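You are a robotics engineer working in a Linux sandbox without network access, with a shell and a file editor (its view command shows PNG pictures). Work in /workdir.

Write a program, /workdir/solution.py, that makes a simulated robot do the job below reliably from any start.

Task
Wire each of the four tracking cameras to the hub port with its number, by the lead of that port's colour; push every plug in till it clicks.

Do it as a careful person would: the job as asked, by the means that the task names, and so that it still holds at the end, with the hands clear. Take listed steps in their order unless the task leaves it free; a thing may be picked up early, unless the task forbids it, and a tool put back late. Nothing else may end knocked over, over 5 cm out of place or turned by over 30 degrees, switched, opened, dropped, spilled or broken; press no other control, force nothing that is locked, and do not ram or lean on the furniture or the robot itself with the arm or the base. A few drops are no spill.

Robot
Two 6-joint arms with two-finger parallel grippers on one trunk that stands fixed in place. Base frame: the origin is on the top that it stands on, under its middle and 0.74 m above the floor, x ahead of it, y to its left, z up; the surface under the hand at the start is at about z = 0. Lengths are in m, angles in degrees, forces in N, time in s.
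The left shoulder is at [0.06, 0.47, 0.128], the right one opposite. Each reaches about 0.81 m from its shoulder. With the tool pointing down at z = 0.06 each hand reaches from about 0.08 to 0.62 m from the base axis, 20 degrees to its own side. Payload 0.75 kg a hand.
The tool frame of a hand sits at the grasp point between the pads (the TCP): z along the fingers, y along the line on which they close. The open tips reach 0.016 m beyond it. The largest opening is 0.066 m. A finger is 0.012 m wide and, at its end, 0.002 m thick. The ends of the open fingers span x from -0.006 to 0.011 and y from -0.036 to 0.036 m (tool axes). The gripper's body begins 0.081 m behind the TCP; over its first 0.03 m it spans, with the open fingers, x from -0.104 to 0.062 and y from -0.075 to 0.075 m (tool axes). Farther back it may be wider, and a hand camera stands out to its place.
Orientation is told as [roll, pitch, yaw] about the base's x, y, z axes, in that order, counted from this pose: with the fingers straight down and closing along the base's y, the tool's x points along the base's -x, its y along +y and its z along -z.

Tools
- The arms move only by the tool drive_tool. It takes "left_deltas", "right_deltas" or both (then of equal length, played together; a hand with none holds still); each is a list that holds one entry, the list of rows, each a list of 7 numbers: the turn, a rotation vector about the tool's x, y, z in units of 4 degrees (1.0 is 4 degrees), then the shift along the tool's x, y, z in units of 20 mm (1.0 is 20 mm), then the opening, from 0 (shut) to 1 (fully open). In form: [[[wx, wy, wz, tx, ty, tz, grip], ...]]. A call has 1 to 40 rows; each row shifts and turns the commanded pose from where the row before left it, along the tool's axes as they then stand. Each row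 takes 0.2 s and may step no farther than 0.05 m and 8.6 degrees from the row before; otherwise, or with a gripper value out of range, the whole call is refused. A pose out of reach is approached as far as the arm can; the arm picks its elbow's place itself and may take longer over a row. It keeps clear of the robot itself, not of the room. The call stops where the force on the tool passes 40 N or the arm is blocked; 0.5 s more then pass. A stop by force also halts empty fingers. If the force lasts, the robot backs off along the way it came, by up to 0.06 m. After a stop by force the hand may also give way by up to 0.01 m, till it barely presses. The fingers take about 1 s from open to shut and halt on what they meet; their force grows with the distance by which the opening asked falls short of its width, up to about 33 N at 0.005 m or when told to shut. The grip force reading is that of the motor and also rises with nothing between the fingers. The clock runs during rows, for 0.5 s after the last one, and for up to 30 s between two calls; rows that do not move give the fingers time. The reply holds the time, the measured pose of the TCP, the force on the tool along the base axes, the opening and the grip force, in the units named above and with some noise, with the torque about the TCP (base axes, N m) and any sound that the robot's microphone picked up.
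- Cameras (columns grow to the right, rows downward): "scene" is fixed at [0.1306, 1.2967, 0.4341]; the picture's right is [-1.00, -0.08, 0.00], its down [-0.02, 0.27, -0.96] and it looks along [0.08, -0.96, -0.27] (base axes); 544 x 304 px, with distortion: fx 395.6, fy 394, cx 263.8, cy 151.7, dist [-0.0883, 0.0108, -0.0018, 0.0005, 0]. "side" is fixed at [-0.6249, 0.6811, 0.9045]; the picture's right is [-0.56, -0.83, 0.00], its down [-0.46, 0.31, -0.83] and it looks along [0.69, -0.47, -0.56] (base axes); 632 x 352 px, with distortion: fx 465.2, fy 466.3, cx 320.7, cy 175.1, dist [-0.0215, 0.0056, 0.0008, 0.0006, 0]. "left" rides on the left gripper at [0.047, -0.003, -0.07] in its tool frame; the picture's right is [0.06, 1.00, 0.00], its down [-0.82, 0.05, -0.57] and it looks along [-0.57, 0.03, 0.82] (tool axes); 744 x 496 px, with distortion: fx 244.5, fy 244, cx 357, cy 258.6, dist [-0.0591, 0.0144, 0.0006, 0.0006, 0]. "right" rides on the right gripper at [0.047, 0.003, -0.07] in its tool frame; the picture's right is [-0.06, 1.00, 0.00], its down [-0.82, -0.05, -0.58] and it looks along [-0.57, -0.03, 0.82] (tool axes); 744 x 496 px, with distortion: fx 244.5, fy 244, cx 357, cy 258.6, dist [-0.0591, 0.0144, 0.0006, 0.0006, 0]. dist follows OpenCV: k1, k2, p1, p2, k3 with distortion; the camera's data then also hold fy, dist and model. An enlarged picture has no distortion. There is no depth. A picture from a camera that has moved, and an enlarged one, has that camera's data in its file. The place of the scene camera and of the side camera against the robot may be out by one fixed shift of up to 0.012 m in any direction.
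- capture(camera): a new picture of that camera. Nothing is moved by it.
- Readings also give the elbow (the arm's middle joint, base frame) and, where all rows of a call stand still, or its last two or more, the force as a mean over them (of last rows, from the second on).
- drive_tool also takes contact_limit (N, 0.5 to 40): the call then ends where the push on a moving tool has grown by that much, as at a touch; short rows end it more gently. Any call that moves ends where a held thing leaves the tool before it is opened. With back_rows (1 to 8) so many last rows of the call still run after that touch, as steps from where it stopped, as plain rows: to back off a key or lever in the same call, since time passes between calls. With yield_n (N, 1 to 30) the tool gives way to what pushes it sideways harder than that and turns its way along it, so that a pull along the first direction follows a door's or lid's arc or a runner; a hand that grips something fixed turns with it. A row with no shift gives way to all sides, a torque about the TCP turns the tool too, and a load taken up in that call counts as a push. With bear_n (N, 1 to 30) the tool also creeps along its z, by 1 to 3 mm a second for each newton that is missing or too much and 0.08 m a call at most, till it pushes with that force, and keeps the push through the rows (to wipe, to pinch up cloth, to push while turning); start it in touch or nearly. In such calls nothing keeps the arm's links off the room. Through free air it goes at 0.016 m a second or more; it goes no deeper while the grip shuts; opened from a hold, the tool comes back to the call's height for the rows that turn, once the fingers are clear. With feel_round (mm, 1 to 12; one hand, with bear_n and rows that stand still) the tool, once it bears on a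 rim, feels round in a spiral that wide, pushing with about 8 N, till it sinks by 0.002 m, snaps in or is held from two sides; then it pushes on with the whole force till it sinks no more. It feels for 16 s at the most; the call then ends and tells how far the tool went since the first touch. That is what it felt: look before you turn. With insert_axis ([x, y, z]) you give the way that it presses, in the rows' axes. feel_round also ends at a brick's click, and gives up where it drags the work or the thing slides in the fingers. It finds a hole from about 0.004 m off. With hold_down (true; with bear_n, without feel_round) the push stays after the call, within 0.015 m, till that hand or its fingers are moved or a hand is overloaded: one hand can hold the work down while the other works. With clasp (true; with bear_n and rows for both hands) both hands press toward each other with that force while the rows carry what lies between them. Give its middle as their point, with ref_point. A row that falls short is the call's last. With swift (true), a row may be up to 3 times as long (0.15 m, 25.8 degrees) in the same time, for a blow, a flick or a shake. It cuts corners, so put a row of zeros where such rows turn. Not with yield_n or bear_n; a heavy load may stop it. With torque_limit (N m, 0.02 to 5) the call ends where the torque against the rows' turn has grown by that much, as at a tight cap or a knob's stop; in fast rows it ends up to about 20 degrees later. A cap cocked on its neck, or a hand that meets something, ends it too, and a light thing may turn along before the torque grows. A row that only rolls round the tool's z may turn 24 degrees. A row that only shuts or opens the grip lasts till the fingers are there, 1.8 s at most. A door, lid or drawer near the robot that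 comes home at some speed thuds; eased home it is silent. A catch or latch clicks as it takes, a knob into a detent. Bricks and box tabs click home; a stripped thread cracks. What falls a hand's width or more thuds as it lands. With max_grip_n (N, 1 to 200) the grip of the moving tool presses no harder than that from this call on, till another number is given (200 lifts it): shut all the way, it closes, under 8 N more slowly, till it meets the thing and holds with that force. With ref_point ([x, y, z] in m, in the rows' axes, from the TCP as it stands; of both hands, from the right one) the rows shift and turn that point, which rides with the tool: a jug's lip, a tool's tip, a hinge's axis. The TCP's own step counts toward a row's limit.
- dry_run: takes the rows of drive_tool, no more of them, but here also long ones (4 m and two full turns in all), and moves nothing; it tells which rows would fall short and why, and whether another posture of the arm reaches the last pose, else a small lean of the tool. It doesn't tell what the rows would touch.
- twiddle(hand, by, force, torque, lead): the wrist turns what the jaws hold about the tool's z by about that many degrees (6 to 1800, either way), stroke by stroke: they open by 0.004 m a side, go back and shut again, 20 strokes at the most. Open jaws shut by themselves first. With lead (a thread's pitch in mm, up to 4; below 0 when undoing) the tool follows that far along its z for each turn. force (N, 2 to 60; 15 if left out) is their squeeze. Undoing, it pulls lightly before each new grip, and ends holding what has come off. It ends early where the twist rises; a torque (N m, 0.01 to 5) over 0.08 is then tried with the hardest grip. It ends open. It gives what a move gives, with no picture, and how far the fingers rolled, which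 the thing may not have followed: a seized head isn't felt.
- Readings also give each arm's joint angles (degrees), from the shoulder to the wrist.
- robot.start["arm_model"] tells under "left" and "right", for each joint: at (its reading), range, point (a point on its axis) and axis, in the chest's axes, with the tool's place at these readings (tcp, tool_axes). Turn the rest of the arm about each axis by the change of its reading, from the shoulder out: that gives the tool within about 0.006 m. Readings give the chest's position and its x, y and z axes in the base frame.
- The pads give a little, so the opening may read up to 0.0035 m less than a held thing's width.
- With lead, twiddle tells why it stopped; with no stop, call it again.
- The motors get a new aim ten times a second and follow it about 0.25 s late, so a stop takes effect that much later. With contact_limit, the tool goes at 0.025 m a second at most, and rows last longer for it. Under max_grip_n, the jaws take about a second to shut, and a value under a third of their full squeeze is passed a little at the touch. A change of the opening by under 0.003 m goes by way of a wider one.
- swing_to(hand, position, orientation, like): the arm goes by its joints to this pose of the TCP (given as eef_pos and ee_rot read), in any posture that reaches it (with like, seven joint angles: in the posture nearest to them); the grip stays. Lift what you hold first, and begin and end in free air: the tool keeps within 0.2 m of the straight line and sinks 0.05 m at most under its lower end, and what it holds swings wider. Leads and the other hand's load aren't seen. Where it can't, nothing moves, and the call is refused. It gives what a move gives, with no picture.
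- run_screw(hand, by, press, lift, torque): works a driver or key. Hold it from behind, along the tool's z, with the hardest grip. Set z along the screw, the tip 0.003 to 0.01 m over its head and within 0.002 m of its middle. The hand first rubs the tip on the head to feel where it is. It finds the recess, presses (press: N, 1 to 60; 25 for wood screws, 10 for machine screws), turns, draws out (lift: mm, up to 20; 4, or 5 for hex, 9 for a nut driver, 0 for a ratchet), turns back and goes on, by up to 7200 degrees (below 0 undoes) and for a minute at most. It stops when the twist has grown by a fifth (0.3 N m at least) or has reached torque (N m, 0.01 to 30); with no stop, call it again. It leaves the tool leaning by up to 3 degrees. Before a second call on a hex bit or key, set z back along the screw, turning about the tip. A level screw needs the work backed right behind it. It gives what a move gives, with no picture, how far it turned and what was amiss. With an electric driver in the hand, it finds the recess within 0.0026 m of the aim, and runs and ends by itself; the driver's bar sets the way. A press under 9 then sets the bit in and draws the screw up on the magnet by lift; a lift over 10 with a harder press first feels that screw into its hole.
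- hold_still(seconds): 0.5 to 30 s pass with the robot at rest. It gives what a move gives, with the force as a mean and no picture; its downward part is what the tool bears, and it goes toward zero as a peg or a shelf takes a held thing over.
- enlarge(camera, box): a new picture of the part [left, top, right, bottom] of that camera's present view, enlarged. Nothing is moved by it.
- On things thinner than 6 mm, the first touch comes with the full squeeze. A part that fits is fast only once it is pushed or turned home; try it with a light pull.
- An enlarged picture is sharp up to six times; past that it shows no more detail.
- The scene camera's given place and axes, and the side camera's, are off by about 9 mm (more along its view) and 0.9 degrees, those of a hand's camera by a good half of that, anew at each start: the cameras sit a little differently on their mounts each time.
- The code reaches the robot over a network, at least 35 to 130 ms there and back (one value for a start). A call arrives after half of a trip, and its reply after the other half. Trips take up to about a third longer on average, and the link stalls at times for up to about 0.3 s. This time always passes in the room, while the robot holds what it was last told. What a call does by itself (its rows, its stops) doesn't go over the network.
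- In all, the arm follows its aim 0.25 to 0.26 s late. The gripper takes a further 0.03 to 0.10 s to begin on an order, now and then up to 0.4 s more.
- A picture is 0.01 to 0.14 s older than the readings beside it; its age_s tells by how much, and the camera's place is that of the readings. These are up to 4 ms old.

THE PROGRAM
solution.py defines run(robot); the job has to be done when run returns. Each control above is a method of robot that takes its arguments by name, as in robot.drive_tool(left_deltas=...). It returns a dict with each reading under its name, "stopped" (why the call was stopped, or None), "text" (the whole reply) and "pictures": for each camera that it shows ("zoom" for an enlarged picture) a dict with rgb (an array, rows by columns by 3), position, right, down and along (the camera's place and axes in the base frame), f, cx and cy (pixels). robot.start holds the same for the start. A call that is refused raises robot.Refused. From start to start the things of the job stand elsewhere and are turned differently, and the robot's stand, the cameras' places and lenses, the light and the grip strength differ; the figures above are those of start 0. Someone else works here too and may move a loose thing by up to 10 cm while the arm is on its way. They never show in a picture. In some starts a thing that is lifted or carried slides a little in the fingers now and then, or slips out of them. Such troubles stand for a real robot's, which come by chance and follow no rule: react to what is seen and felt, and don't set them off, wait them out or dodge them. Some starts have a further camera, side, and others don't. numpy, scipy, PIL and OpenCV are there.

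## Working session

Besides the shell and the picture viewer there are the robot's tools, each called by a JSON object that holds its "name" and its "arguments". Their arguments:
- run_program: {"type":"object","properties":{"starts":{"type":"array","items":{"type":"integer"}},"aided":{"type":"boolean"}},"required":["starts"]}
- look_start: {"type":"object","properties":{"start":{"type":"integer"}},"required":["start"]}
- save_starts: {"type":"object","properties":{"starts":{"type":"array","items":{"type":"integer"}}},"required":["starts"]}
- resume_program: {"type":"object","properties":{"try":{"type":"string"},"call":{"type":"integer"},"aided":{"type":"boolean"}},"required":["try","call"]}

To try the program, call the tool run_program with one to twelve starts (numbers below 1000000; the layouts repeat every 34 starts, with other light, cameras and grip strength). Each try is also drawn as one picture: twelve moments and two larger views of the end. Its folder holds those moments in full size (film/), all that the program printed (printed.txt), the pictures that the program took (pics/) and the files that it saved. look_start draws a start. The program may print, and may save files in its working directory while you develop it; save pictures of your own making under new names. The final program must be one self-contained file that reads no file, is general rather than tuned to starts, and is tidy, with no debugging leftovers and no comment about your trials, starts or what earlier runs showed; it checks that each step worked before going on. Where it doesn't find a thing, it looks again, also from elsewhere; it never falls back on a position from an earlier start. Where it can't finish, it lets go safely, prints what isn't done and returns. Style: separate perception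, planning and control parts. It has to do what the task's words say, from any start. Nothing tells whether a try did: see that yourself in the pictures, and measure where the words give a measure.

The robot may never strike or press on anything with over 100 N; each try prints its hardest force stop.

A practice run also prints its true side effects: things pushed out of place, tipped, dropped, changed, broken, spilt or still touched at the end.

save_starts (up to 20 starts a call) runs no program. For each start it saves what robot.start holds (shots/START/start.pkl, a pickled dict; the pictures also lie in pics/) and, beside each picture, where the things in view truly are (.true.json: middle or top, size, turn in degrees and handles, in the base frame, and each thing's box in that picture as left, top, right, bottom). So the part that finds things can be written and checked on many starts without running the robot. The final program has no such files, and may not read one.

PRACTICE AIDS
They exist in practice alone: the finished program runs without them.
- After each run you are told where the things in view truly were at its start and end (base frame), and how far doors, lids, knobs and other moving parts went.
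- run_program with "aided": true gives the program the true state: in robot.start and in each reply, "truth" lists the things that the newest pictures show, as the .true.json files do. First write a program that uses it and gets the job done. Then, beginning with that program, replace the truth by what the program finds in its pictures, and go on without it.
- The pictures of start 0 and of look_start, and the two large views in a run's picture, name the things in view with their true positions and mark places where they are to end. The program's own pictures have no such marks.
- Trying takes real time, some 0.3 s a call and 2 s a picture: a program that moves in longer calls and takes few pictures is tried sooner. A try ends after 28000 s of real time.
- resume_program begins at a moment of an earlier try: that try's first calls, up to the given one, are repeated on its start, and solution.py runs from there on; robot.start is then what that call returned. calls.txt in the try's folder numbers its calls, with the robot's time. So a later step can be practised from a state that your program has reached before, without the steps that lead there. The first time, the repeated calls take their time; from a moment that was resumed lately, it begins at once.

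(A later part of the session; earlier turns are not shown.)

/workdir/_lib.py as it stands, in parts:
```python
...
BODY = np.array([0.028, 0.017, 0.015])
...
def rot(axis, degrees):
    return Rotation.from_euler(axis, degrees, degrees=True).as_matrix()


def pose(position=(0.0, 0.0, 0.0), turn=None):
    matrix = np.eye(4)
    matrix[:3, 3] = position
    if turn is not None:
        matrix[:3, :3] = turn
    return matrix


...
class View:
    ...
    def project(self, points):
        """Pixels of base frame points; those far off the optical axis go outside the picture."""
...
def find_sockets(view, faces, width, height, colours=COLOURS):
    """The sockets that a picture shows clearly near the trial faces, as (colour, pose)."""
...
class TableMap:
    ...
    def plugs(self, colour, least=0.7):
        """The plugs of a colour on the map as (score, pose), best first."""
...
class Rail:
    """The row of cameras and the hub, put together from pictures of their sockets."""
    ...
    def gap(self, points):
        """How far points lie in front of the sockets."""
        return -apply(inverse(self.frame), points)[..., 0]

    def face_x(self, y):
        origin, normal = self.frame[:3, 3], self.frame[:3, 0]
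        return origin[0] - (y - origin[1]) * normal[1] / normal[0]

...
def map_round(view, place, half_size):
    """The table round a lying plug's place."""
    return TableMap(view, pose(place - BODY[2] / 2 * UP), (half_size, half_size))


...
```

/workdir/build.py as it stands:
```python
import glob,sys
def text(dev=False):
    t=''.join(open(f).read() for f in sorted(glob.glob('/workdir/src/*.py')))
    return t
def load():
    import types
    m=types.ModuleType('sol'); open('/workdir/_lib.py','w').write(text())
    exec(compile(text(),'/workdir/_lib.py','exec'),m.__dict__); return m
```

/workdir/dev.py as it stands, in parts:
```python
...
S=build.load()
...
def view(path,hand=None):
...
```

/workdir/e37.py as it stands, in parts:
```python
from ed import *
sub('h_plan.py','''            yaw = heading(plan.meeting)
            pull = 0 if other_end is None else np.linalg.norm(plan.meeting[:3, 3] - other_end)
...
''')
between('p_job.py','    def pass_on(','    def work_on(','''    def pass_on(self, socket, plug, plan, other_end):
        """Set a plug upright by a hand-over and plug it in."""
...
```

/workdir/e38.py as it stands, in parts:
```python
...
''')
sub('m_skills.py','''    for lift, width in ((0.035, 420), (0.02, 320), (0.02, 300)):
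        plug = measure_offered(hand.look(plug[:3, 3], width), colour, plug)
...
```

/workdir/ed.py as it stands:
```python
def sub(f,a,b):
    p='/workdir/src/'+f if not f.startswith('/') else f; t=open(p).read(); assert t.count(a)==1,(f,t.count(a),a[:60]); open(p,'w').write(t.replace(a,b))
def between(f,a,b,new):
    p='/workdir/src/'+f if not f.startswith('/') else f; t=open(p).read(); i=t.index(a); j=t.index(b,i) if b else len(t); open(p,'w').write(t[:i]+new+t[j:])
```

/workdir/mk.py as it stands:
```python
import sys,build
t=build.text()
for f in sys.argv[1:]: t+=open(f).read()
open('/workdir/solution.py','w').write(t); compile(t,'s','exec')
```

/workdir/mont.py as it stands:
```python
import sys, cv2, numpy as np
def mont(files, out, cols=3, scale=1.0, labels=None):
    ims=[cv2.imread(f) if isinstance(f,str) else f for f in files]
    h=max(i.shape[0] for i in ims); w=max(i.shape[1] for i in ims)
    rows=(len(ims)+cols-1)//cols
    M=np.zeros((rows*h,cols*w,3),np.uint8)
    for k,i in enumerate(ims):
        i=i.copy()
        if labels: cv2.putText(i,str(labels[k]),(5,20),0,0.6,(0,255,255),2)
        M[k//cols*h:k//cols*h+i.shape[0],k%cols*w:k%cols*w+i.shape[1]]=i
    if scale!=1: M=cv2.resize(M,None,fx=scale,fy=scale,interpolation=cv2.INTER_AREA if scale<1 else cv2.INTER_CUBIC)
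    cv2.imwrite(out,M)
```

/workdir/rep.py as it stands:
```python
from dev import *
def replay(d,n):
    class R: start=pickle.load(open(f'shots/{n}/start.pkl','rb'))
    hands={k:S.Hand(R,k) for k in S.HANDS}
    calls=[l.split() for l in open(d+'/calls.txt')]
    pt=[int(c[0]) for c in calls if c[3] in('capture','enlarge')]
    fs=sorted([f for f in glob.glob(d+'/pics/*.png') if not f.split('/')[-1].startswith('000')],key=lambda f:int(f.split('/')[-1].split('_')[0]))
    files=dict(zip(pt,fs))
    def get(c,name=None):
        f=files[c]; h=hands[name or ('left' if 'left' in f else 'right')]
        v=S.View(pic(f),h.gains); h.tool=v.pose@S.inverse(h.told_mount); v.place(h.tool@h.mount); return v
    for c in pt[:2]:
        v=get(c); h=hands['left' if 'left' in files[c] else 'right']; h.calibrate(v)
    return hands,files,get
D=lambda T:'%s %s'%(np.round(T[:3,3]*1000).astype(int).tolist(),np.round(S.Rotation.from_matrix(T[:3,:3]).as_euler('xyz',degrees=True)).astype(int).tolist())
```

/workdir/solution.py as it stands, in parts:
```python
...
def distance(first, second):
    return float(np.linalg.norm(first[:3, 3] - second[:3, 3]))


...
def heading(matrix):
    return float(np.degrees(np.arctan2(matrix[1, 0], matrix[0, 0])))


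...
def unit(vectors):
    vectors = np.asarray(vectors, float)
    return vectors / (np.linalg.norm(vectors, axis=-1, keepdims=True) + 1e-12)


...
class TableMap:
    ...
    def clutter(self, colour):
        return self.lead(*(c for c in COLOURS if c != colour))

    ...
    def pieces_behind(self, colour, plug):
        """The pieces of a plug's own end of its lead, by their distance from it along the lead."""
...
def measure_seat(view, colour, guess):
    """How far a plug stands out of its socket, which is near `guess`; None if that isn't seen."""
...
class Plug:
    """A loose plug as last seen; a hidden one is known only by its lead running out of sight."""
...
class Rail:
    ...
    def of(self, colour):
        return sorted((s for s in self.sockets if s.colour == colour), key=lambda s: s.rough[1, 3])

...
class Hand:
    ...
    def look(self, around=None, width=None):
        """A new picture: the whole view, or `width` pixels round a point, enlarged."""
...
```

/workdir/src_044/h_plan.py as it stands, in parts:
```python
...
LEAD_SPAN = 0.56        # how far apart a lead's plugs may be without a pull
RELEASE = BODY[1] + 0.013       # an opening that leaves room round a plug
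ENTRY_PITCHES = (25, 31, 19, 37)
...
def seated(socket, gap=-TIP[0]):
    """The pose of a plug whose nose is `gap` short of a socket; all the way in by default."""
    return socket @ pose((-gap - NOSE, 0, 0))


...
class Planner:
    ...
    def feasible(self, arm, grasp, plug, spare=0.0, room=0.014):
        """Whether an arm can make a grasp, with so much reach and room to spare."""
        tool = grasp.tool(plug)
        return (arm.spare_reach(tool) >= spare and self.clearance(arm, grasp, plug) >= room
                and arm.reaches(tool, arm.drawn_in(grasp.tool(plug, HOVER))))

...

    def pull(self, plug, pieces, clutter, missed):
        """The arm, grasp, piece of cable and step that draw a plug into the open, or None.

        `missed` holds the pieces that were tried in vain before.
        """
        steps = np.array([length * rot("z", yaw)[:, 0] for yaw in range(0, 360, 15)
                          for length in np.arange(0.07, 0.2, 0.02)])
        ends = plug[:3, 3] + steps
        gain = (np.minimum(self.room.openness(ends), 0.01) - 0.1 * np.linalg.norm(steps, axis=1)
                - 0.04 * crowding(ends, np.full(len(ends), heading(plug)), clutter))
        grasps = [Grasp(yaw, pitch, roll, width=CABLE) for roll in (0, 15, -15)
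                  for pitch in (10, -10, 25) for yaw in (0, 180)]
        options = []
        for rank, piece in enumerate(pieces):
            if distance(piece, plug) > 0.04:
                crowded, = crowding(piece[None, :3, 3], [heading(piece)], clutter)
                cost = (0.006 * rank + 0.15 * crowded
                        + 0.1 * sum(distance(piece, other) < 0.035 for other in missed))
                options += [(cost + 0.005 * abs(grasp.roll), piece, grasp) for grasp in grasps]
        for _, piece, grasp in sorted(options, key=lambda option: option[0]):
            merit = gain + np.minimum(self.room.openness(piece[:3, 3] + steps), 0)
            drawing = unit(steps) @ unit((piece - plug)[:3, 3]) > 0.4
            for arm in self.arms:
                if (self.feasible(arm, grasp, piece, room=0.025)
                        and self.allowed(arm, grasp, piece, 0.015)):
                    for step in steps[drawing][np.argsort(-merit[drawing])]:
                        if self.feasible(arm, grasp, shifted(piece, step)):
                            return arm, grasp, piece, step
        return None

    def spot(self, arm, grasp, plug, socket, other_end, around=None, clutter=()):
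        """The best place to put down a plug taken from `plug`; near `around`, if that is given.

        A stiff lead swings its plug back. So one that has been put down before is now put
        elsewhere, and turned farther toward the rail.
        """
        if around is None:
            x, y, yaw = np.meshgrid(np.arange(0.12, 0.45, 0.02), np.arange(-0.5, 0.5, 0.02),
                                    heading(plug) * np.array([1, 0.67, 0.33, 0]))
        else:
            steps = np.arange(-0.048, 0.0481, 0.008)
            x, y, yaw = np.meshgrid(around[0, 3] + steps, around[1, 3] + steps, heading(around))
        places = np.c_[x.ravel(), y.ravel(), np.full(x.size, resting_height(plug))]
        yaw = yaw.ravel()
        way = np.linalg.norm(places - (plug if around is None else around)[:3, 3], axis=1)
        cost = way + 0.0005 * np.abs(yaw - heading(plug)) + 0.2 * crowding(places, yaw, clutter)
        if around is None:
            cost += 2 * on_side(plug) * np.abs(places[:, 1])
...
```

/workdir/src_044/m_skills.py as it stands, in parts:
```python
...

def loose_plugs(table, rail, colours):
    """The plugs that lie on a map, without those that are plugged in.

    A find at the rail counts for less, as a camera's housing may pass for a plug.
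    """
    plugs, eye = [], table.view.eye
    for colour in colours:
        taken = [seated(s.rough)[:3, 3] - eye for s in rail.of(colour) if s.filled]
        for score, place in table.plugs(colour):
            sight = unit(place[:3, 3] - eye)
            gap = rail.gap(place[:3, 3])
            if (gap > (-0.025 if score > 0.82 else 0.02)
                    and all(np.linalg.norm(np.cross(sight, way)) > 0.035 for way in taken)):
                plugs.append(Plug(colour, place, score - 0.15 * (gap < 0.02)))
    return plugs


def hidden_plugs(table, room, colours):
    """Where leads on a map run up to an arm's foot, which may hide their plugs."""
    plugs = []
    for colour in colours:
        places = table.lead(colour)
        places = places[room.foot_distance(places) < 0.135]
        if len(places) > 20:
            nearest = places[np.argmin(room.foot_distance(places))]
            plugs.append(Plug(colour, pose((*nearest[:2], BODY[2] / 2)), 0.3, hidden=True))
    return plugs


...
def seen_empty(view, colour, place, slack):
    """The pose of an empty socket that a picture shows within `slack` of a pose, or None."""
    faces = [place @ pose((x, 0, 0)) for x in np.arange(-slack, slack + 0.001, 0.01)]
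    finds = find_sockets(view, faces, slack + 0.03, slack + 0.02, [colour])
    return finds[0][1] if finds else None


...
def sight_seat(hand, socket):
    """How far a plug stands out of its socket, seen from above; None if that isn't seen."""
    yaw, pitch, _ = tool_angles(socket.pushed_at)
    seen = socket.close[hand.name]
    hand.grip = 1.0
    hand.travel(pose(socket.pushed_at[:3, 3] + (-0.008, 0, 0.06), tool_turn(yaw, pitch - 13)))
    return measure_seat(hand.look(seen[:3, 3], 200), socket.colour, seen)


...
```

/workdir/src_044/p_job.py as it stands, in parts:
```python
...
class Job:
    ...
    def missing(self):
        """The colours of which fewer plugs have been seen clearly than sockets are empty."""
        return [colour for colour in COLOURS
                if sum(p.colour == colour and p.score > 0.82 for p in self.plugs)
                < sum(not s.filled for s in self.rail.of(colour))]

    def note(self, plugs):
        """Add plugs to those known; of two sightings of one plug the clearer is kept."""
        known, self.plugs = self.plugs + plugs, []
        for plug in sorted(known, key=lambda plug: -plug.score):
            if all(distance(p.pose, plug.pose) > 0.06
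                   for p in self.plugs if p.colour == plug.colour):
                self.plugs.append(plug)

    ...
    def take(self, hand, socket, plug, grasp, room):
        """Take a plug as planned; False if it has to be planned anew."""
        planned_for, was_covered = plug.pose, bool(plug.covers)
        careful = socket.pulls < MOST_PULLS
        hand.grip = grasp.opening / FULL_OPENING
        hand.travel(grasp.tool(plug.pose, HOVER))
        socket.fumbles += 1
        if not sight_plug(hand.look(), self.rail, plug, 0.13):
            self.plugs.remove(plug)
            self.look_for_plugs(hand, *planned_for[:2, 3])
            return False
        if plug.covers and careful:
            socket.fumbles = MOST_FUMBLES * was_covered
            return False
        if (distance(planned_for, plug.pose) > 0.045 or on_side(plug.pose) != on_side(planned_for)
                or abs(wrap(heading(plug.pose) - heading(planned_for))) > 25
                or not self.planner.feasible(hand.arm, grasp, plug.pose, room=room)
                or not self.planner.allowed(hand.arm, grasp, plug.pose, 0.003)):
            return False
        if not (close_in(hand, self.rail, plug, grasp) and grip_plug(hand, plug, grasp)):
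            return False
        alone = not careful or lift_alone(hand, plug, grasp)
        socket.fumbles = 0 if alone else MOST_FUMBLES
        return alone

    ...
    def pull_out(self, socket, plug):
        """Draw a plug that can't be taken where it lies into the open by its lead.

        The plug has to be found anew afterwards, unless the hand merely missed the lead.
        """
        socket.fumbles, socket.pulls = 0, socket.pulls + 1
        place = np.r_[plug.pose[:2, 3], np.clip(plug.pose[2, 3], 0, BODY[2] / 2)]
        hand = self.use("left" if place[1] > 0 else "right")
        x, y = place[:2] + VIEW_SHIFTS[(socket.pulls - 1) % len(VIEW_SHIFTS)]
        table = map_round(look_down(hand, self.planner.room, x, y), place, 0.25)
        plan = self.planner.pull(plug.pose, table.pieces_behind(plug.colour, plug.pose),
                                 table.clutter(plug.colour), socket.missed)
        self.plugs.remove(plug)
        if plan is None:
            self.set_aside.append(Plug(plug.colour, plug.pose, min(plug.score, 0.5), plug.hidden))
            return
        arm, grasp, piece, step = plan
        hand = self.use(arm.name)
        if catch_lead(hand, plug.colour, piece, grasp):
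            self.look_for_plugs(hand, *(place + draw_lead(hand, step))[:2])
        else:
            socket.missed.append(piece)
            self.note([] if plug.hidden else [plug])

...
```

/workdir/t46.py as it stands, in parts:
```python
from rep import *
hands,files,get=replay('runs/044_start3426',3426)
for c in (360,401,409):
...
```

```bash
cd /workdir && cat > t1.py <<'E'
from rep import *
hands,files,get=replay('runs/044_start3426',3426)
pics=[]
for c in (8,10,13,15,17,20,22,24):
    if c in files:
        v=get(c)
        faces=[S.pose((face,v.eye[1],0.036),S.rot("z",yaw)) for yaw in (-7,7) for face in v.eye[0]+np.arange(0.1,0.42,0.02)]
        f=S.find_sockets(v,faces,0.42,0.05)
        print(c,files[c].split('/')[-1],np.round(v.eye,2),[(k[0],int(T[0,3]*1000),int(T[1,3]*1000)) for k,T in f])
        if f and c<14: pics.append((v.eye,f))
rail=S.Rail(pics); print(D(rail.frame),[(s.colour[0],D(s.rough)) for s in rail.sockets])
for c in sorted(files):
    if 330<c<450 and 'left' in files[c]:
        v=get(c)
        t=S.map_round(v,np.array([0.33,0.45,S.BODY[2]/2]),0.2)
        print(c,np.round(v.eye,2),[(round(float(s),2),D(p),int(1000*rail.gap(p[:3,3]))) for s,p in t.plugs('green')])
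E
python3 t1.py
```

```text
8 009_left.png [0.12 0.22 0.19] [('r', 368, 171), ('r', 353, 308), ('y', 373, 122), ('y', 403, -228), ('g', 342, 437), ('g', 376, 74), ('b', 381, 25), ('b', 394, -109)]
10 012_right.png [ 0.19 -0.22  0.2 ] [('y', 383, -276), ('y', 361, 86), ('g', 364, 37), ('b', 377, -147), ('b', 366, -11)]
13 016_left.png [0.18 0.31 0.26] [('r', 358, 286), ('g', 347, 413)]
15 018_left.png [0.13 0.31 0.27] [('r', 359, 158), ('r', 352, 292)]
17 021_left.png [0.09 0.31 0.28] [('r', 349, 304), ('g', 339, 432)]
20 025_right.png [ 0.24 -0.32  0.28] [('y', 375, -279), ('y', 349, 79), ('b', 366, -150)]
22 027_right.png [ 0.14 -0.32  0.29] [('y', 378, -273), ('b', 370, -144)]
24 030_right.png [ 0.1  -0.31  0.29] [('y', 382, -265)]
[370, 79, 26] [0, 0, 5] [('y', '[383, -277, 40] [0, 0, 5]'), ('b', '[377, -148, 32] [0, 0, 5]'), ('r', '[358, 286, 29] [0, 0, 5]'), ('r', '[368, 171, 21] [0, 0, 5]'), ('g', '[348, 414, 23] [0, 0, 5]'), ('y', '[373, 122, 22] [0, 0, 5]'), ('b', '[367, -12, 28] [0, 0, 5]'), ('g', '[377, 74, 24] [0, 0, 5]')]
331 [0.28 0.15 0.12] []
333 [0.23 0.26 0.14] [(0.84, '[323, 447, 8] [0, 0, 101]', 15)]
335 [0.21 0.29 0.26] [(0.98, '[328, 451, 8] [0, 0, 99]', 10)]
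339 [0.23 0.48 0.29] [(0.83, '[372, 453, 8] [0, 0, 97]', -34)]
342 [0.2  0.52 0.15] [(0.96, '[393, 470, 8] [0, 0, 103]', -55)]
344 [0.2  0.52 0.11] []
356 [0.13 0.62 0.27] [(0.91, '[430, 467, 8] [0, 0, 87]', -92)]
358 [0.22 0.44 0.27] [(0.99, '[359, 465, 8] [0, 0, 85]', -21)]
360 [0.26 0.44 0.15] [(1.0, '[359, 476, 8] [0, 0, 86]', -22)]
362 [0.27 0.47 0.26] [(1.0, '[368, 463, 8] [0, 0, 84]', -30)]
364 [0.23 0.28 0.27] [(0.96, '[327, 463, 8] [0, 0, 82]', 10)]
366 [0.14 0.28 0.27] [(0.95, '[315, 472, 8] [0, 0, 83]', 21)]
368 [0.22 0.29 0.1 ] [(0.77, '[324, 465, 8] [0, 0, 86]', 13)]
371 [0.24 0.34 0.13] []
373 [0.24 0.33 0.13] []
381 [0.25 0.35 0.1 ] []
399 [0.3  0.27 0.14] [(0.91, '[333, 460, 8] [0, 0, 81]', 4)]
401 [0.25 0.47 0.15] [(1.0, '[363, 477, 8] [0, 0, 82]', -26)]
403 [0.22 0.47 0.26] [(1.0, '[366, 466, 8] [0, 0, 80]', -28)]
405 [0.16 0.34 0.27] [(0.96, '[324, 471, 8] [0, 0, 78]', 12)]
407 [0.15 0.34 0.28] [(0.98, '[320, 477, 8] [0, 0, 80]', 15)]
409 [0.26 0.49 0.15] [(1.0, '[367, 477, 8] [0, 0, 83]', -30)]
411 [0.22 0.48 0.26] [(1.0, '[367, 466, 8] [0, 0, 80]', -29)]
413 [0.19 0.31 0.27] [(0.95, '[324, 467, 8] [0, 0, 79]', 12)]
415 [0.13 0.3  0.27] [(0.95, '[318, 475, 8] [0, 0, 79]', 18)]
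417 [0.09 0.31 0.28] []
427 [0.21 0.11 0.26] []
429 [0.11 0.11 0.26] []
431 [0.1  0.08 0.28] []
441 [0.22 0.49 0.27] [(1.0, '[373, 467, 8] [0, 0, 80]', -35)]
443 [0.23 0.51 0.28] []
```

```bash
cd /workdir && cat > e1.py <<'E'
from ed import *
# (a) a plug thought hidden may show in the nearer picture
sub('p_job.py','''        plan = self.planner.pull(plug.pose, table.pieces_behind(plug.colour, plug.pose),
                                 table.clutter(plug.colour), socket.missed)
        self.plugs.remove(plug)
        if plan is None:
''','''        self.plugs.remove(plug)
        if plug.hidden:
            self.note(loose_plugs(table, self.rail, [plug.colour]))
            if plug.colour not in self.missing():
                return
        plan = self.planner.pull(plug.pose, table.pieces_behind(plug.colour, plug.pose),
                                 table.clutter(plug.colour), socket)
        if plan is None:
''')
# (b) never draw a lead off the table or taut
sub('h_plan.py','''    def pull(self, plug, pieces, clutter, missed):
        """The arm, grasp, piece of cable and step that draw a plug into the open, or None.

        `missed` holds the pieces that were tried in vain before.
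        """
''','''    def drawing(self, colour, plug, piece, steps):
        """Which steps draw a piece away from its plug, but not off the table nor its lead taut."""
        start, ends = piece[:3, 3], piece[:3, 3] + steps
        fine = unit(steps) @ unit(start - plug[:3, 3]) > 0.4
        fine &= np.abs(ends[:, 1]) < max(abs(start[1]), WORK_WIDTH)
        for socket in self.rail.of(colour):
            if socket.filled:
                span = max(LEAD_SPAN - distance(piece, plug), distance(piece, socket.rough))
                fine &= np.linalg.norm(ends - socket.rough[:3, 3], axis=1) < span
        return fine

    def pull(self, plug, pieces, clutter, socket):
        """The arm, grasp, piece of cable and step that draw a plug into the open, or None."""
''')
sub('h_plan.py','''for other in missed))''','''for other in socket.missed))''')
sub('h_plan.py','''            drawing = unit(steps) @ unit((piece - plug)[:3, 3]) > 0.4
            for arm in self.arms:
                if (self.feasible(arm, grasp, piece, room=0.025)
''','''            drawing = self.drawing(socket.colour, plug, piece, steps)
            for arm in self.arms:
                if (drawing.any() and self.feasible(arm, grasp, piece, room=0.025)
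''')
sub('h_plan.py','''RELEASE = BODY''','''WORK_WIDTH = 0.5        # how far to either side of the trunk plugs and leads are taken
RELEASE = BODY''')
sub('h_plan.py','''            x, y, yaw = np.meshgrid(np.arange(0.12, 0.45, 0.02), np.arange(-0.5, 0.5, 0.02),
                                    heading''','''            x, y, yaw = np.meshgrid(np.arange(0.12, 0.45, 0.02),
                                    np.arange(-WORK_WIDTH, WORK_WIDTH, 0.02),
                                    heading''')
# (c) a clear plug that lies along the rail
between('m_skills.py','def loose_plugs','def hidden_plugs','''def loose_plugs(table, rail, colours):
    """The plugs that lie on a map, without those that are plugged in.

    A find at the rail counts for less, as a camera's housing or a plug that is in may pass for a
    loose one, unless it is very clear and lies along the rail.
    """
    plugs, eye = [], table.view.eye
    for colour in colours:
        taken = [seated(s.rough)[:3, 3] - eye for s in rail.of(colour) if s.filled]
        for score, place in table.plugs(colour):
            sight = unit(place[:3, 3] - eye)
            gap = rail.gap(place[:3, 3])
            plain = score > 0.92 and abs(heading(place)) > 45
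            if (gap > (-0.06 if plain else -0.025 if score > 0.82 else 0.02)
                    and all(np.linalg.norm(np.cross(sight, way)) > 0.035 for way in taken)):
                plugs.append(Plug(colour, place, score - 0.15 * (gap < 0.02)))
    return plugs


''')
# (d) an empty socket is not a seated plug
sub('m_skills.py','''    return measure_seat(hand.look(seen[:3, 3], 200), socket.colour, seen)
''','''    view = hand.look(seen[:3, 3], 200)
    if seen_empty(view, socket.colour, seen, 0.01) is not None:
        return np.inf
    return measure_seat(view, socket.colour, seen)
''')
E
python3 e1.py && awk 'length>100' src/*.py; python3 mk.py && python3 -m pyflakes solution.py; cat dev.py | head -30; ls runs | tail -50 | tr '\n' ' '
```

```text
import build,json,cv2,pickle,glob,time,numpy as np
from mont import mont
np.set_printoptions(precision=4,suppress=True,linewidth=200)
S=build.load()
def pic(path):
    path=path.replace('.png','')
    d={k:(np.array(v) if isinstance(v,list) else v) for k,v in json.load(open(path+'.json')).items()}
    d['rgb']=cv2.imread(path+'.png')[...,::-1].copy(); return d
def view(path,hand=None):
    import os
    d=os.path.dirname(path); p=pic(path)
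    if hand is None:
        hand='left' if 'left' in path else 'right' if 'right' in path else None
    if hand is None:
        hand='left' if False else 'right'
    if not os.path.exists(f'{d}/000_{hand}.json'): d='/workdir/shots/%s/pics'%d.split('start')[1].split('/')[0]
    return S.View(p,S.white_balance(pic(f'{d}/000_{hand}')))
def bgr(v,g=1.0): return (np.clip(v.rgb[...,::-1],0,1)**g*255).astype(np.uint8).copy()
def dots(im,uv,c=(0,255,255),r=1):
    for u in np.asarray(uv).reshape(-1,2): cv2.circle(im,(int(u[0]*8),int(u[1]*8)),int(r*8),c,-1,cv2.LINE_AA,3)
def desc(T): return '%s %s'%(np.round(T[:3,3]*1000,1),np.round(S.Rotation.from_matrix(T[:3,:3]).as_euler('xyz',degrees=True),1))
def truth(start):
    out={}
    for f in glob.glob(f'/workdir/shots/{start%34}/pics/000_*.true.json'):
        for t in json.load(open(f))['things']:
            if 'plug' in t['name']: out[(t['name'].split()[0],tuple(t['centre']))]=t
    return [(k[0],np.array(k[1]),S.wrap(t['yaw']+90),t) for k,t in sorted(out.items())]
def looks(run):
    """views of a run's log in order, with calibrated poses"""
    import re
037_start93 037_start94 039_start40 040_start8 041_start100 041_start101 041_start102 041_start103 041_start104 041_start105 041_start106 041_start107 041_start108 041_start109 042_start110 042_start111 042_start112 042_start113 042_start114 042_start115 042_start116 042_start117 042_start118 042_start119 042_start120 042_start121 043_start122 043_start123 043_start124 043_start125 043_start126 043_start127 043_start128 043_start129 043_start130 043_start131 043_start132 043_start133 044_start3401 044_start3403 044_start3405 044_start3406 044_start3408 044_start3415 044_start3417 044_start3419 044_start3424 044_start3425 044_start3426 044_start3429 
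python3.13: No module named pyflakes
```

```bash
cd /workdir && nproc && cat > t2.py <<'E'
from dev import *
import sys,os
from multiprocessing import Pool
def one(d):
    out=[]
    fs=sorted([f for f in glob.glob(d+'/pics/*.png') if not f.split('/')[-1].startswith('000') and 'zoom' not in f],key=lambda f:int(f.split('/')[-1].split('_')[0]))
    pics=[]
    for f in fs[2:6]:
        v=view(f)
        if v.eye[2]>0.23: continue
        faces=[S.pose((face,v.eye[1],0.036),S.rot("z",yaw)) for yaw in (-7,7) for face in v.eye[0]+np.arange(0.1,0.42,0.02)]
        k=S.find_sockets(v,faces,0.42,0.05)
        if k: pics.append((v.eye,k))
    if not pics: return out
    rail=S.Rail(pics)
    for f in fs[4:]:
        v=view(f)
        if v.eye[2]<0.13 or rail.gap(v.eye)>0.3: continue
        t=S.map_round(v,np.array([rail.face_x(v.eye[1])+0.02,v.eye[1],S.BODY[2]/2]),0.2)
        for c in S.COLOURS:
            for s,p in t.plugs(c):
                g=rail.gap(p[:3,3])
                if s>0.88 and abs(S.heading(p))>45 and -0.06<g<=-0.025: out.append((f,c,round(float(s),2),int(g*1000),int(p[1,3]*1000),int(S.heading(p)),np.round(v.project(p[:3,3])).tolist()))
    return out
if __name__=='__main__':
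    ds=sorted(glob.glob('runs/04[1-4]_*'))
    with Pool(3) as p:
        for d,o in zip(ds,p.imap(one,ds)):
            print(d,len(o),flush=True)
            for r in o[:8]: print('   ',r,flush=True)
E
OMP_NUM_THREADS=1 nohup python3 t2.py > t2.log 2>&1 &
sleep 45; cat t2.log; cd /workdir; python3 mk.py dbg.py
```

```text
2
runs/041_start100 0
runs/041_start101 0
runs/041_start102 0
runs/041_start103 0
runs/041_start104 0
runs/041_start105 0
```

{"name": "run_program", "arguments": {"starts": [3426,6826,6860,6815,6817,6819,6829,6806]}}

```text
start 3426: the program ran to its end; ended at 1436 s after 1009 calls; force stops 1, the hardest at 40 N; side effects: none; picture: runs/046_start3426/film.png
truly, at the start (base frame, m): blue lead middle [0.091, -0.017, 0.003]; blue plug middle [0.104, 0.304, 0.008], turned -2.0 degrees; blue plug middle [0.078, -0.339, 0.008], turned 178.0 degrees; red lead middle [0.211, 0.177, 0.003]; red plug middle [0.23, 0.498, 0.008], turned -3.0 degrees; red plug middle [0.194, -0.144, 0.008], turned 177.0 degrees; green lead middle [0.31, -0.041, 0.003]; green plug middle [0.325, 0.28, 0.008], turned -3.0 degrees; green plug middle [0.297, -0.362, 0.008], turned 177.0 degrees; yellow lead middle [0.268, 0.068, 0.003]; yellow plug middle [0.289, 0.389, 0.008], turned -4.0 degrees; yellow plug middle [0.245, -0.252, 0.008], turned 176.0 degrees
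truly, at the end (base frame, m): blue lead middle [0.199, -0.062, 0.012]; blue plug middle [0.361, -0.005, 0.034], turned -91.0 degrees; blue plug middle [0.361, -0.145, 0.034], turned -90.0 degrees; red lead middle [0.205, 0.218, 0.015]; red plug middle [0.361, 0.285, 0.034], turned -91.0 degrees; red plug middle [0.361, 0.145, 0.034], turned -89.0 degrees; green lead middle [0.262, 0.225, 0.01]; green plug middle [0.367, 0.506, 0.008], turned -28.0 degrees; green plug middle [0.361, 0.045, 0.035], turned -90.0 degrees; yellow lead middle [0.222, -0.064, 0.02]; yellow plug middle [0.361, -0.274, 0.034], turned -91.0 degrees
Not done: the green lead has 1 of its 2 plugs in.
{'search': 23, 'take': 38, 'down': 5, 'touch': 3, 'in': 8, 'pull': 26, 'badhold': 1, 'pop, thud': 1, 'forcestop': 1, 'short': 2, 'notsit': 1, 'again': 1, 'closefail': 1, 'letgo': 1}

start 6826: the program ran to its end; ended at 678 s after 530 calls; force stops 0; side effects: none; picture: runs/046_start6826/film.png
truly, at the start (base frame, m): blue lead middle [0.091, -0.017, 0.003]; blue plug middle [0.104, 0.304, 0.008], turned -2.0 degrees; blue plug middle [0.078, -0.339, 0.008], turned 178.0 degrees; red lead middle [0.211, 0.177, 0.003]; red plug middle [0.23, 0.498, 0.008], turned -3.0 degrees; red plug middle [0.194, -0.144, 0.008], turned 177.0 degrees; green lead middle [0.31, -0.041, 0.003]; green plug middle [0.325, 0.28, 0.008], turned -3.0 degrees; green plug middle [0.297, -0.362, 0.008], turned 177.0 degrees; yellow lead middle [0.268, 0.068, 0.003]; yellow plug middle [0.289, 0.389, 0.008], turned -4.0 degrees; yellow plug middle [0.245, -0.252, 0.008], turned 176.0 degrees
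truly, at the end (base frame, m): blue lead middle [0.211, -0.029, 0.015]; blue plug middle [0.361, -0.005, 0.034], turned -92.0 degrees; blue plug middle [0.361, -0.145, 0.034], turned -90.0 degrees; red lead middle [0.202, 0.223, 0.015]; red plug middle [0.361, 0.286, 0.034], turned -92.0 degrees; red plug middle [0.361, 0.145, 0.034], turned -90.0 degrees; green lead middle [0.22, 0.222, 0.014]; green plug middle [0.361, 0.415, 0.034], turned -90.0 degrees; green plug middle [0.361, 0.045, 0.035], turned -91.0 degrees; yellow lead middle [0.22, -0.081, 0.012]; yellow plug middle [0.361, 0.095, 0.034], turned -92.0 degrees; yellow plug middle [0.361, -0.275, 0.034], turned -90.0 degrees
{'search': 2, 'take': 15, 'down': 4, 'touch': 5, 'in': 8, 'pull': 3, 'out': 3, 'pullfail': 1, 'letgo': 1}

start 6860: the program ran to its end; ended at 966 s after 696 calls; force stops 0; side effects: none; picture: runs/046_start6860/film.png
truly, at the start (base frame, m): blue lead middle [0.091, -0.017, 0.003]; blue plug middle [0.104, 0.304, 0.008], turned -2.0 degrees; blue plug middle [0.078, -0.339, 0.008], turned 178.0 degrees; red lead middle [0.211, 0.177, 0.003]; red plug middle [0.23, 0.498, 0.008], turned -3.0 degrees; red plug middle [0.194, -0.144, 0.008], turned 177.0 degrees; green lead middle [0.31, -0.041, 0.003]; green plug middle [0.325, 0.28, 0.008], turned -3.0 degrees; green plug middle [0.297, -0.362, 0.008], turned 177.0 degrees; yellow lead middle [0.268, 0.068, 0.003]; yellow plug middle [0.289, 0.389, 0.008], turned -4.0 degrees; yellow plug middle [0.245, -0.252, 0.008], turned 176.0 degrees
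truly, at the end (base frame, m): blue lead middle [0.251, 0.018, 0.016]; blue plug middle [0.361, -0.005, 0.034], turned -91.0 degrees; blue plug middle [0.361, -0.144, 0.034], turned -91.0 degrees; red lead middle [0.199, 0.23, 0.01]; red plug middle [0.361, 0.286, 0.034], turned -92.0 degrees; red plug middle [0.36, 0.145, 0.034], turned -90.0 degrees; green lead middle [0.262, 0.174, 0.019]; green plug middle [0.361, 0.415, 0.034], turned -90.0 degrees; green plug middle [0.361, 0.045, 0.034], turned -90.0 degrees; yellow lead middle [0.25, -0.036, 0.012]; yellow plug middle [0.361, 0.096, 0.034], turned -92.0 degrees; yellow plug middle [0.361, -0.274, 0.034], turned -93.0 degrees
{'search': 1, 'take': 41, 'down': 12, 'touch': 3, 'in': 8, 'covered': 3, 'pull': 1, 'out': 1, 'seatunseen': 2, 'again': 1, 'letgo': 1}

start 6815: the program ran to its end; ended at 702 s after 515 calls; force stops 0; side effects: none; picture: runs/046_start6815/film.png
truly, at the start (base frame, m): blue lead middle [0.26, -0.052, 0.003]; blue plug middle [0.289, 0.261, 0.008], turned -17.0 degrees; blue plug middle [0.242, -0.368, 0.008], turned 173.0 degrees; red lead middle [0.327, 0.147, 0.003]; red plug middle [0.35, 0.466, 0.008], turned -4.0 degrees; red plug middle [0.301, -0.168, 0.008], turned -177.0 degrees; green lead middle [0.358, 0.043, 0.004]; green plug middle [0.266, 0.336, 0.008], turned 5.0 degrees; green plug middle [0.382, -0.266, 0.008], turned 170.0 degrees; yellow lead middle [0.294, 0.024, 0.005]; yellow plug middle [0.317, 0.34, 0.008], turned 5.0 degrees; yellow plug middle [0.333, -0.281, 0.008], turned -149.0 degrees
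truly, at the end (base frame, m): blue lead middle [0.265, -0.075, 0.017]; blue plug middle [0.411, -0.055, 0.034], turned -90.0 degrees; blue plug middle [0.411, -0.195, 0.034], turned -90.0 degrees; red lead middle [0.264, 0.139, 0.014]; red plug middle [0.411, 0.235, 0.034], turned -90.0 degrees; red plug middle [0.411, 0.095, 0.034], turned -89.0 degrees; green lead middle [0.267, 0.171, 0.014]; green plug middle [0.411, 0.365, 0.034], turned -90.0 degrees; green plug middle [0.411, -0.005, 0.035], turned -90.0 degrees; yellow lead middle [0.27, -0.128, 0.012]; yellow plug middle [0.411, 0.045, 0.034], turned -90.0 degrees; yellow plug middle [0.411, -0.325, 0.034], turned -90.0 degrees
{'search': 1, 'take': 25, 'closefail': 2, 'down': 6, 'in': 8, 'short': 1, 'touch': 3, 'letgo': 1}

start 6817: the program ran to its end; ended at 718 s after 529 calls; force stops 0; side effects: none; picture: runs/046_start6817/film.png
truly, at the start (base frame, m): blue lead middle [0.183, -0.035, 0.003]; blue plug middle [0.217, 0.285, 0.008], turned -6.0 degrees; blue plug middle [0.148, -0.355, 0.008], turned 174.0 degrees; red lead middle [0.304, 0.088, 0.003]; red plug middle [0.258, 0.406, 0.008], turned 8.0 degrees; red plug middle [0.352, -0.23, 0.008], turned -172.0 degrees; green lead middle [0.443, 0.101, 0.003]; green plug middle [0.47, 0.421, 0.008], turned -5.0 degrees; green plug middle [0.419, -0.22, 0.008], turned 175.0 degrees; yellow lead middle [0.392, -0.148, 0.003]; yellow plug middle [0.429, 0.171, 0.008], turned -7.0 degrees; yellow plug middle [0.354, -0.467, 0.008], turned 173.0 degrees
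truly, at the end (base frame, m): blue lead middle [0.298, -0.165, 0.015]; blue plug middle [0.461, -0.105, 0.034], turned -90.0 degrees; blue plug middle [0.461, -0.245, 0.034], turned -90.0 degrees; red lead middle [0.303, 0.127, 0.014]; red plug middle [0.461, 0.185, 0.034], turned -91.0 degrees; red plug middle [0.461, 0.045, 0.034], turned -89.0 degrees; green lead middle [0.325, 0.127, 0.012]; green plug middle [0.461, 0.315, 0.034], turned -90.0 degrees; green plug middle [0.461, -0.055, 0.034], turned -90.0 degrees; yellow lead middle [0.317, -0.188, 0.014]; yellow plug middle [0.461, -0.005, 0.034], turned -90.0 degrees; yellow plug middle [0.461, -0.375, 0.034], turned -90.0 degrees
{'search': 2, 'take': 26, 'closefail': 1, 'down': 8, 'in': 8, 'touch': 1, 'trapped': 1, 'pull': 1, 'letgo': 1}

start 6819: the program ran to its end; ended at 3076 s after 1990 calls; force stops 0; side effects: none; picture: runs/046_start6819/film.png
truly, at the start (base frame, m): blue lead middle [0.182, -0.049, 0.011]; blue plug middle [0.198, 0.265, 0.009], turned -77.0 degrees; blue plug middle [0.152, -0.361, 0.009], turned -3.0 degrees; red lead middle [0.182, 0.079, 0.003]; red plug middle [0.177, 0.397, 0.008], turned -7.0 degrees; red plug middle [0.184, -0.24, 0.008], turned 174.0 degrees; green lead middle [0.334, 0.17, 0.003]; green plug middle [0.303, 0.487, 0.008], turned 6.0 degrees; green plug middle [0.351, -0.149, 0.008], turned -177.0 degrees; yellow lead middle [0.307, -0.098, 0.004]; yellow plug middle [0.321, 0.223, 0.008], turned 3.0 degrees; yellow plug middle [0.28, -0.417, 0.008], turned 175.0 degrees
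truly, at the end (base frame, m): blue lead middle [0.123, -0.038, 0.017]; blue plug middle [0.234, -0.054, 0.016], turned -73.0 degrees; blue plug middle [0.24, -0.083, 0.008], turned 35.0 degrees; red lead middle [0.208, 0.118, 0.015]; red plug middle [0.361, 0.235, 0.034], turned -92.0 degrees; red plug middle [0.361, 0.095, 0.034], turned -89.0 degrees; green lead middle [0.22, 0.181, 0.011]; green plug middle [0.361, 0.365, 0.034], turned -90.0 degrees; green plug middle [0.361, -0.005, 0.034], turned -90.0 degrees; yellow lead middle [0.217, -0.141, 0.012]; yellow plug middle [0.361, 0.045, 0.034], turned -90.0 degrees; yellow plug middle [0.361, -0.325, 0.034], turned -90.0 degrees
Not done: the blue lead has 0 of its 2 plugs in.
{'search': 30, 'take': 52, 'covered': 1, 'down': 19, 'in': 6, 'pull': 7, 'short': 5, 'closefail': 6, 'gripfail': 1, 'handfail': 3, 'miss': 1, 'badhold': 2, 'thud': 1, 'out': 1, 'handed': 1, 'heldfail': 2, 'notsit': 1, 'again': 1, 'letgo': 1}

start 6829: the program ran to its end; ended at 2072 s after 1335 calls; force stops 0; side effects: none; picture: runs/046_start6829/film.png
truly, at the start (base frame, m): blue lead middle [0.254, -0.123, 0.003]; blue plug middle [0.249, 0.198, 0.008], turned 1.0 degrees; blue plug middle [0.259, -0.445, 0.008], turned -179.0 degrees; red lead middle [0.354, -0.076, 0.005]; red plug middle [0.292, 0.235, 0.008], turned 4.0 degrees; red plug middle [0.407, -0.391, 0.008], turned -180.0 degrees; green lead middle [0.382, 0.11, 0.006]; green plug middle [0.393, 0.429, 0.008], turned -7.0 degrees; green plug middle [0.32, -0.196, 0.008], turned 146.0 degrees; yellow lead middle [0.386, -0.04, 0.006]; yellow plug middle [0.391, 0.28, 0.008], turned -3.0 degrees; yellow plug middle [0.367, -0.359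, 0.008], turned 173.0 degrees
truly, at the end (base frame, m): blue lead middle [0.247, -0.122, 0.013]; blue plug middle [0.411, -0.055, 0.034], turned -90.0 degrees; blue plug middle [0.411, -0.196, 0.034], turned -87.0 degrees; red lead middle [0.303, 0.083, 0.02]; red plug middle [0.411, 0.234, 0.034], turned -87.0 degrees; red plug middle [0.411, 0.095, 0.034], turned -91.0 degrees; green lead middle [0.27, 0.182, 0.013]; green plug middle [0.411, 0.365, 0.034], turned -90.0 degrees; green plug middle [0.411, -0.005, 0.034], turned -90.0 degrees; yellow lead middle [0.279, -0.077, 0.012]; yellow plug middle [0.411, 0.046, 0.034], turned -93.0 degrees; yellow plug middle [0.274, -0.358, 0.008], turned -127.0 degrees
Not done: the yellow lead has 1 of its 2 plugs in.
{'search': 1, 'take': 58, 'down': 26, 'in': 7, 'gripfail': 1, 'out': 5, 'short': 6, 'closefail': 1, 'miss': 21, 'badhold': 21, 'letgo': 1}

start 6806: the program ran to its end; ended at 706 s after 475 calls; force stops 0; side effects: none; picture: runs/046_start6806/film.png
truly, at the start (base frame, m): blue lead middle [0.252, -0.047, 0.003]; blue plug middle [0.24, 0.274, 0.008], turned 2.0 degrees; blue plug middle [0.264, -0.368, 0.008], turned -178.0 degrees; red lead middle [0.379, 0.22, 0.004]; red plug middle [0.407, 0.54, 0.008], turned -5.0 degrees; red plug middle [0.38, -0.097, 0.008], turned -172.0 degrees; green lead middle [0.343, -0.036, 0.003]; green plug middle [0.341, 0.282, 0.008], turned -4.0 degrees; green plug middle [0.352, -0.356, 0.008], turned -178.0 degrees; yellow lead middle [0.408, 0.101, 0.003]; yellow plug middle [0.447, 0.421, 0.008], turned -7.0 degrees; yellow plug middle [0.366, -0.217, 0.008], turned 169.0 degrees
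truly, at the end (base frame, m): blue lead middle [0.297, -0.08, 0.014]; blue plug middle [0.461, -0.004, 0.035], turned -91.0 degrees; blue plug middle [0.461, -0.145, 0.034], turned -89.0 degrees; red lead middle [0.307, 0.19, 0.013]; red plug middle [0.461, 0.285, 0.034], turned -90.0 degrees; red plug middle [0.462, 0.145, 0.034], turned -90.0 degrees; green lead middle [0.319, 0.231, 0.013]; green plug middle [0.462, 0.415, 0.034], turned -90.0 degrees; green plug middle [0.461, 0.045, 0.034], turned -90.0 degrees; yellow lead middle [0.322, -0.072, 0.013]; yellow plug middle [0.461, 0.095, 0.034], turned -90.0 degrees; yellow plug middle [0.461, -0.275, 0.034], turned -90.0 degrees
{'search': 1, 'take': 23, 'down': 5, 'in': 8, 'touch': 1, 'covered': 2, 'pull': 1, 'seatunseen': 1, 'again': 1, 'letgo': 1}
```

```bash
cd /workdir && python3 mk.py; grep -v "^runs.* 0$" t2.log | head -30; echo; grep -n "TASK yellow" runs/046_start6829/trace.txt | head -8; awk 'NR>1' runs/046_start6829/trace.txt | grep -n "home False" | head -3; L=$(grep -n "home False" runs/046_start6829/trace.txt | head -1 | cut -d: -f1); sed -n "$((L-32)),$((L+50))p" runs/046_start6829/trace.txt | cut -c1-210
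```

```text
runs/042_start119 3
    ('runs/042_start119/pics/036_left.png', 'red', 0.92, -30, 310, -82, [396.0, 245.0])
    ('runs/042_start119/pics/352_right.png', 'blue', 0.92, -52, -291, -47, [712.0, 158.0])
    ('runs/042_start119/pics/360_right.png', 'blue', 0.9, -53, -292, -49, [711.0, 174.0])
runs/043_start128 1
    ('runs/043_start128/pics/322_left.png', 'green', 0.89, -32, 423, -147, [43.0, 168.0])
runs/044_start3426 35
    ('runs/044_start3426/pics/398_left.png', 'green', 1.0, -32, 467, 84, [371.0, 194.0])
    ('runs/044_start3426/pics/400_left.png', 'green', 1.0, -33, 480, 86, [389.0, 197.0])
    ('runs/044_start3426/pics/403_left.png', 'green', 1.0, -38, 462, 84, [342.0, 149.0])
    ('runs/044_start3426/pics/443_left.png', 'green', 1.0, -38, 479, 83, [385.0, 200.0])
    ('runs/044_start3426/pics/445_left.png', 'green', 1.0, -39, 467, 80, [349.0, 189.0])
    ('runs/044_start3426/pics/450_left.png', 'red', 0.9, -36, 323, -170, [478.0, 238.0])
    ('runs/044_start3426/pics/452_left.png', 'green', 1.0, -42, 478, 83, [371.0, 207.0])
    ('runs/044_start3426/pics/454_left.png', 'green', 1.0, -40, 467, 79, [346.0, 189.0])

49:  105 c78  TASK yellow socket y 22 plug [394.2, 253.5, 7.5] [0, 0, 85] gap 13 tries 0 
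60:  125 c96  TASK yellow socket y 22 plug [300.0, 172.0, 7.5] [0, 0, 57] gap 105 tries 1 
62:  128 c99  TASK yellow socket y 22 plug [300.0, 172.0, 7.5] [0, 0, 57] gap 105 tries 1 
66:  132 c101 TASK yellow socket y 22 plug [298.3, 242.8, 2.4] [-15, 1, 98] gap 108 tries 2 
142:  271 c198 TASK yellow socket y -307 plug [368.9, -337.6, 7.5] [0, 0, -95] gap 27 tries 0 
147:  280 c201 TASK yellow socket y -307 plug [358.2, -386.8, 8.4] [-18, -4, -110] gap 37 tries 1 
157:  293 c206 TASK yellow socket y -307 plug [354.5, -383.9, 1.2] [-2, 22, 71] gap 41 tries 2 
161:  294 c209 TASK yellow socket y -307 plug [354.5, -383.9, 1.2] [-2, 22, 71] gap 41 tries 2 
206:  393 c259   home False [18.9, 2.4, -5.4]
303:  605 c392   home False [18.3, 0.7, -3.2]
389:  774 c513   home False [17.8, 0.8, -4.2]
  302 c215   loose #64 [('y', 0.94, 342, -398, -106)]
  302 c215   lying #64 yellow [343.4, -399.9, 2.7] [-2, -3, -108] 0.71
  311 c220     ! right stopped in row 3 (right hand): LIMIT
  311 c220   closed in True [-1.1, -1.3, 2.3]
  312 c221   shut 0.0161
  319 c229     ! right stopped in row 4 (right hand): LIMIT
  321 c231   set down [286.2, -385.9, 15.1] [-180, 25, -107]
  321 c231 TASK yellow socket y -307 plug [288.0, -380.0, 2.7] [0, 0, -107] gap 108 tries 4 
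  321 c231  take right grasp(0,25,0) clear 29
  328 c233   loose #67 [('y', 0.99, 291, -371, -138)]
  328 c233   lying #67 yellow [291.1, -372.7, 1.4] [-1, -1, -142] 0.89
  328 c233 TASK yellow socket y -307 plug [291.1, -372.7, 1.4] [-1, -1, -142] gap 105 tries 5 
  328 c233  take right grasp(0,19,-9) clear 16
  332 c235   loose #68 [('y', 1.0, 290, -374, -140)]
  332 c235   lying #68 yellow [288.6, -375.4, -1.8] [0, 0, -141] 0.81
  334 c237   loose #69 [('y', 1.0, 285, -376, -139)]
  334 c237   lying #69 yellow [288.5, -374.9, 1.9] [2, 2, -141] 0.86
  339 c240     ! right stopped in row 3 (right hand): LIMIT
  339 c240   closed in True [0.2, -0.5, 1.8]
  340 c241   shut 0.0159
  348 c246   held #71 change [-0.6, 0.0, -1.6] [1, 2, -1]
  348 c246   msock #71 None
  348 c246   sight True off [-50.7, -1.5, 0.2] sock [410.0, -330.4, 24.9] [-3, 2, 0] held [0.4, 0.0, 14.5] [-179, -21, -179]
  350 c248   msock #72 None
  350 c248   sight True off [-36.6, 3.4, -2.3] sock [410.0, -330.4, 24.9] [-3, 2, 0] held [0.4, 0.0, 14.5] [-179, -21, -179]
  352 c250   msock #73 None
  352 c250   sight True off [-14.9, -0.7, -0.3] sock [410.0, -330.4, 24.9] [-3, 2, 0] held [0.4, 0.0, 14.5] [-179, -21, -179]
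  358 c257   enter True 7 [-6.0, 0.4, 1.2] [-3.1, -0.5, 0.1] [1.4, 0.8, 1.3] [3.5, -0.7, 0.7] [7.3, -0.1, 0.6]
  376 c258     ! right the right tool went since the first touch: [0.002, 0.0003, -0.0008]
  376 c258   bear 16 1 [-17.7, 0.7, -1.0] spare 245
  393 c259     ! right the right tool went since the first touch: [0.0021, 0.0009, -0.0004]
  393 c259   bear 22 1 [-6.3, 7.5, -3.0] spare 244
  393 c259   home False [18.9, 2.4, -5.4]
  394 c260     ! move short right [396.4, -337.8, 54.2] [-176, 22, -178] wanted [374.9, -329.6, 39.5] [-176, 19, -178]
  399 c265   held #74 change [-3.4, 0.1, -0.9] [0, -16, 0]
  399 c265   msock #74 None
  399 c265   sight True off [-59.8, 0.8, 9.8] sock [410.0, -330.4, 24.9] [-3, 2, 0] held [2.9, 0.1, 12.8] [-180, -3, -180]
  401 c267   held #75 change [-3.7, 0.0, -0.7] [0, -16, 0]
  401 c267   msock #75 None
  401 c267   sight True off [-61.2, 1.1, -0.3] sock [410.0, -330.4, 24.9] [-3, 2, 0] held [3.1, 0.0, 12.6] [-180, -3, -180]
  401 c267   lined False
  408 c273     ! right stopped in row 3 (right hand): LIMIT
  411 c275   set down [268.3, -327.9, 14.1] [180, 19, 179]
  411 c275 TASK red socket y 71 plug [216.3, -203.1, 10.9] [3, -3, -110] gap 182 tries 3 
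  413 c276  take left grasp(0,37,9) clear 83
  418 c278   loose #77 [('r', 1.0, 219, -210, -110)]
  418 c278   lying #77 red [219.8, -206.0, 14.5] [4, -2, -110] 0.81
  420 c280   loose #78 [('r', 1.0, 219, -202, -109)]
  420 c280   lying #78 red [219.1, -202.9, 14.4] [3, -2, -110] 0.85
  425 c283     ! left stopped in row 4 (left hand): LIMIT
  425 c283   closed in True [0.7, -1.3, -0.9]
  426 c284   shut 0.0159
  433 c289   held #80 change [-1.2, 0.4, 0.1] [-1, -3, -1]
  433 c289   msock #80 [-2.6, 1.1, -0.8]
  433 c289   sight True off [-51.4, -6.1, -10.1] sock [415.0, 81.4, 31.9] [-2, 1, -4] held [1.4, 0.4, 13.9] [178, -34, -179]
  436 c291   msock #81 [0.0, 0.9, 1.7]
  436 c291   sight True off [-36.0, 4.1, -7.5] sock [415.1, 82.4, 33.6] [-2, 1, -4] held [1.4, 0.4, 13.9] [178, -34, -179]
  437 c293   msock #82 [-0.0, 1.1, 0.9]
  437 c293   sight True off [-16.1, -0.9, 0.9] sock [415.2, 83.5, 34.5] [-2, 1, -4] held [1.4, 0.4, 13.9] [178, -34, -179]
  443 c300   enter True 7 [-6.4, 0.3, 0.4] [-2.6, -0.1, -0.3] [0.9, 0.4, 0.4] [3.9, -0.5, 0.7] [4.9, 0.1, -0.3]
  447 c301     ! left the left tool went since the first touch: [0.0078, -0.0001, -0.0001] | heard: snap | stopped in row 2 (left hand): it sank and bears again, or is held from two sides; the commanded pose is
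  447 c301   bear 16 3 [2.1, -3.3, 1.8] spare 132
  447 c301   home True [16.1, -0.0, -0.5]
  449 c304   sockets #83 []
  449 c304 TASK yellow socket y -307 plug [273.2, -328.0, 1.9] [0, 0, -1] gap 123 tries 6 
  453 c305  take right grasp(0,25,0) clear 58
  455 c307   loose #84 [('y', 1.0, 263, -399, -80)]
  455 c307   lying #84 yellow [261.4, -398.2, 5.4] [3, 1, -83] 0.89
  455 c307 TASK red socket y 209 plug [291.5, 218.1, 7.5] [0, 0, 91] gap 115 tries 0 
  462 c310   sockets #85 [('r', 420, 220, 34)]
  462 c311 TASK red socket y 209 plug [291.5, 218.1, 7.5] [0, 0, 91] gap 115 tries 0 
  462 c311  take left grasp(0,25,0) clear 43
  467 c313   loose #87 [('r', 0.87, 299, 167, 116)]
  467 c313   lying #87 red [299.8, 168.9, 1.4] [-4, 1, 113] 0.81
  467 c313 TASK red socket y 209 plug [299.8, 168.9, 1.4] [-4, 1, 113] gap 106 tries 1 
  467 c313  shift ('left', 'grasp(180,25,0)', '[280.0, 220.0, 1.4] [0, 0, 113]')
  467 c313  take left grasp(180,25,0) clear 56
  475 c315   loose #88 [('r', 0.98, 316, 157, 112)]
  475 c315   lying #88 red [310.6, 166.9, 8.9] [-3, 3, 113] 0.75
  479 c317   loose #89 [('r', 0.91, 309, 167, 116)]
  479 c317   lying #89 red [308.5, 171.5, 10.0] [-1, 4, 114] 0.82
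  484 c321   closed in True [0.8, 1.5, 0.4]
  485 c322   shut 0.0159
```

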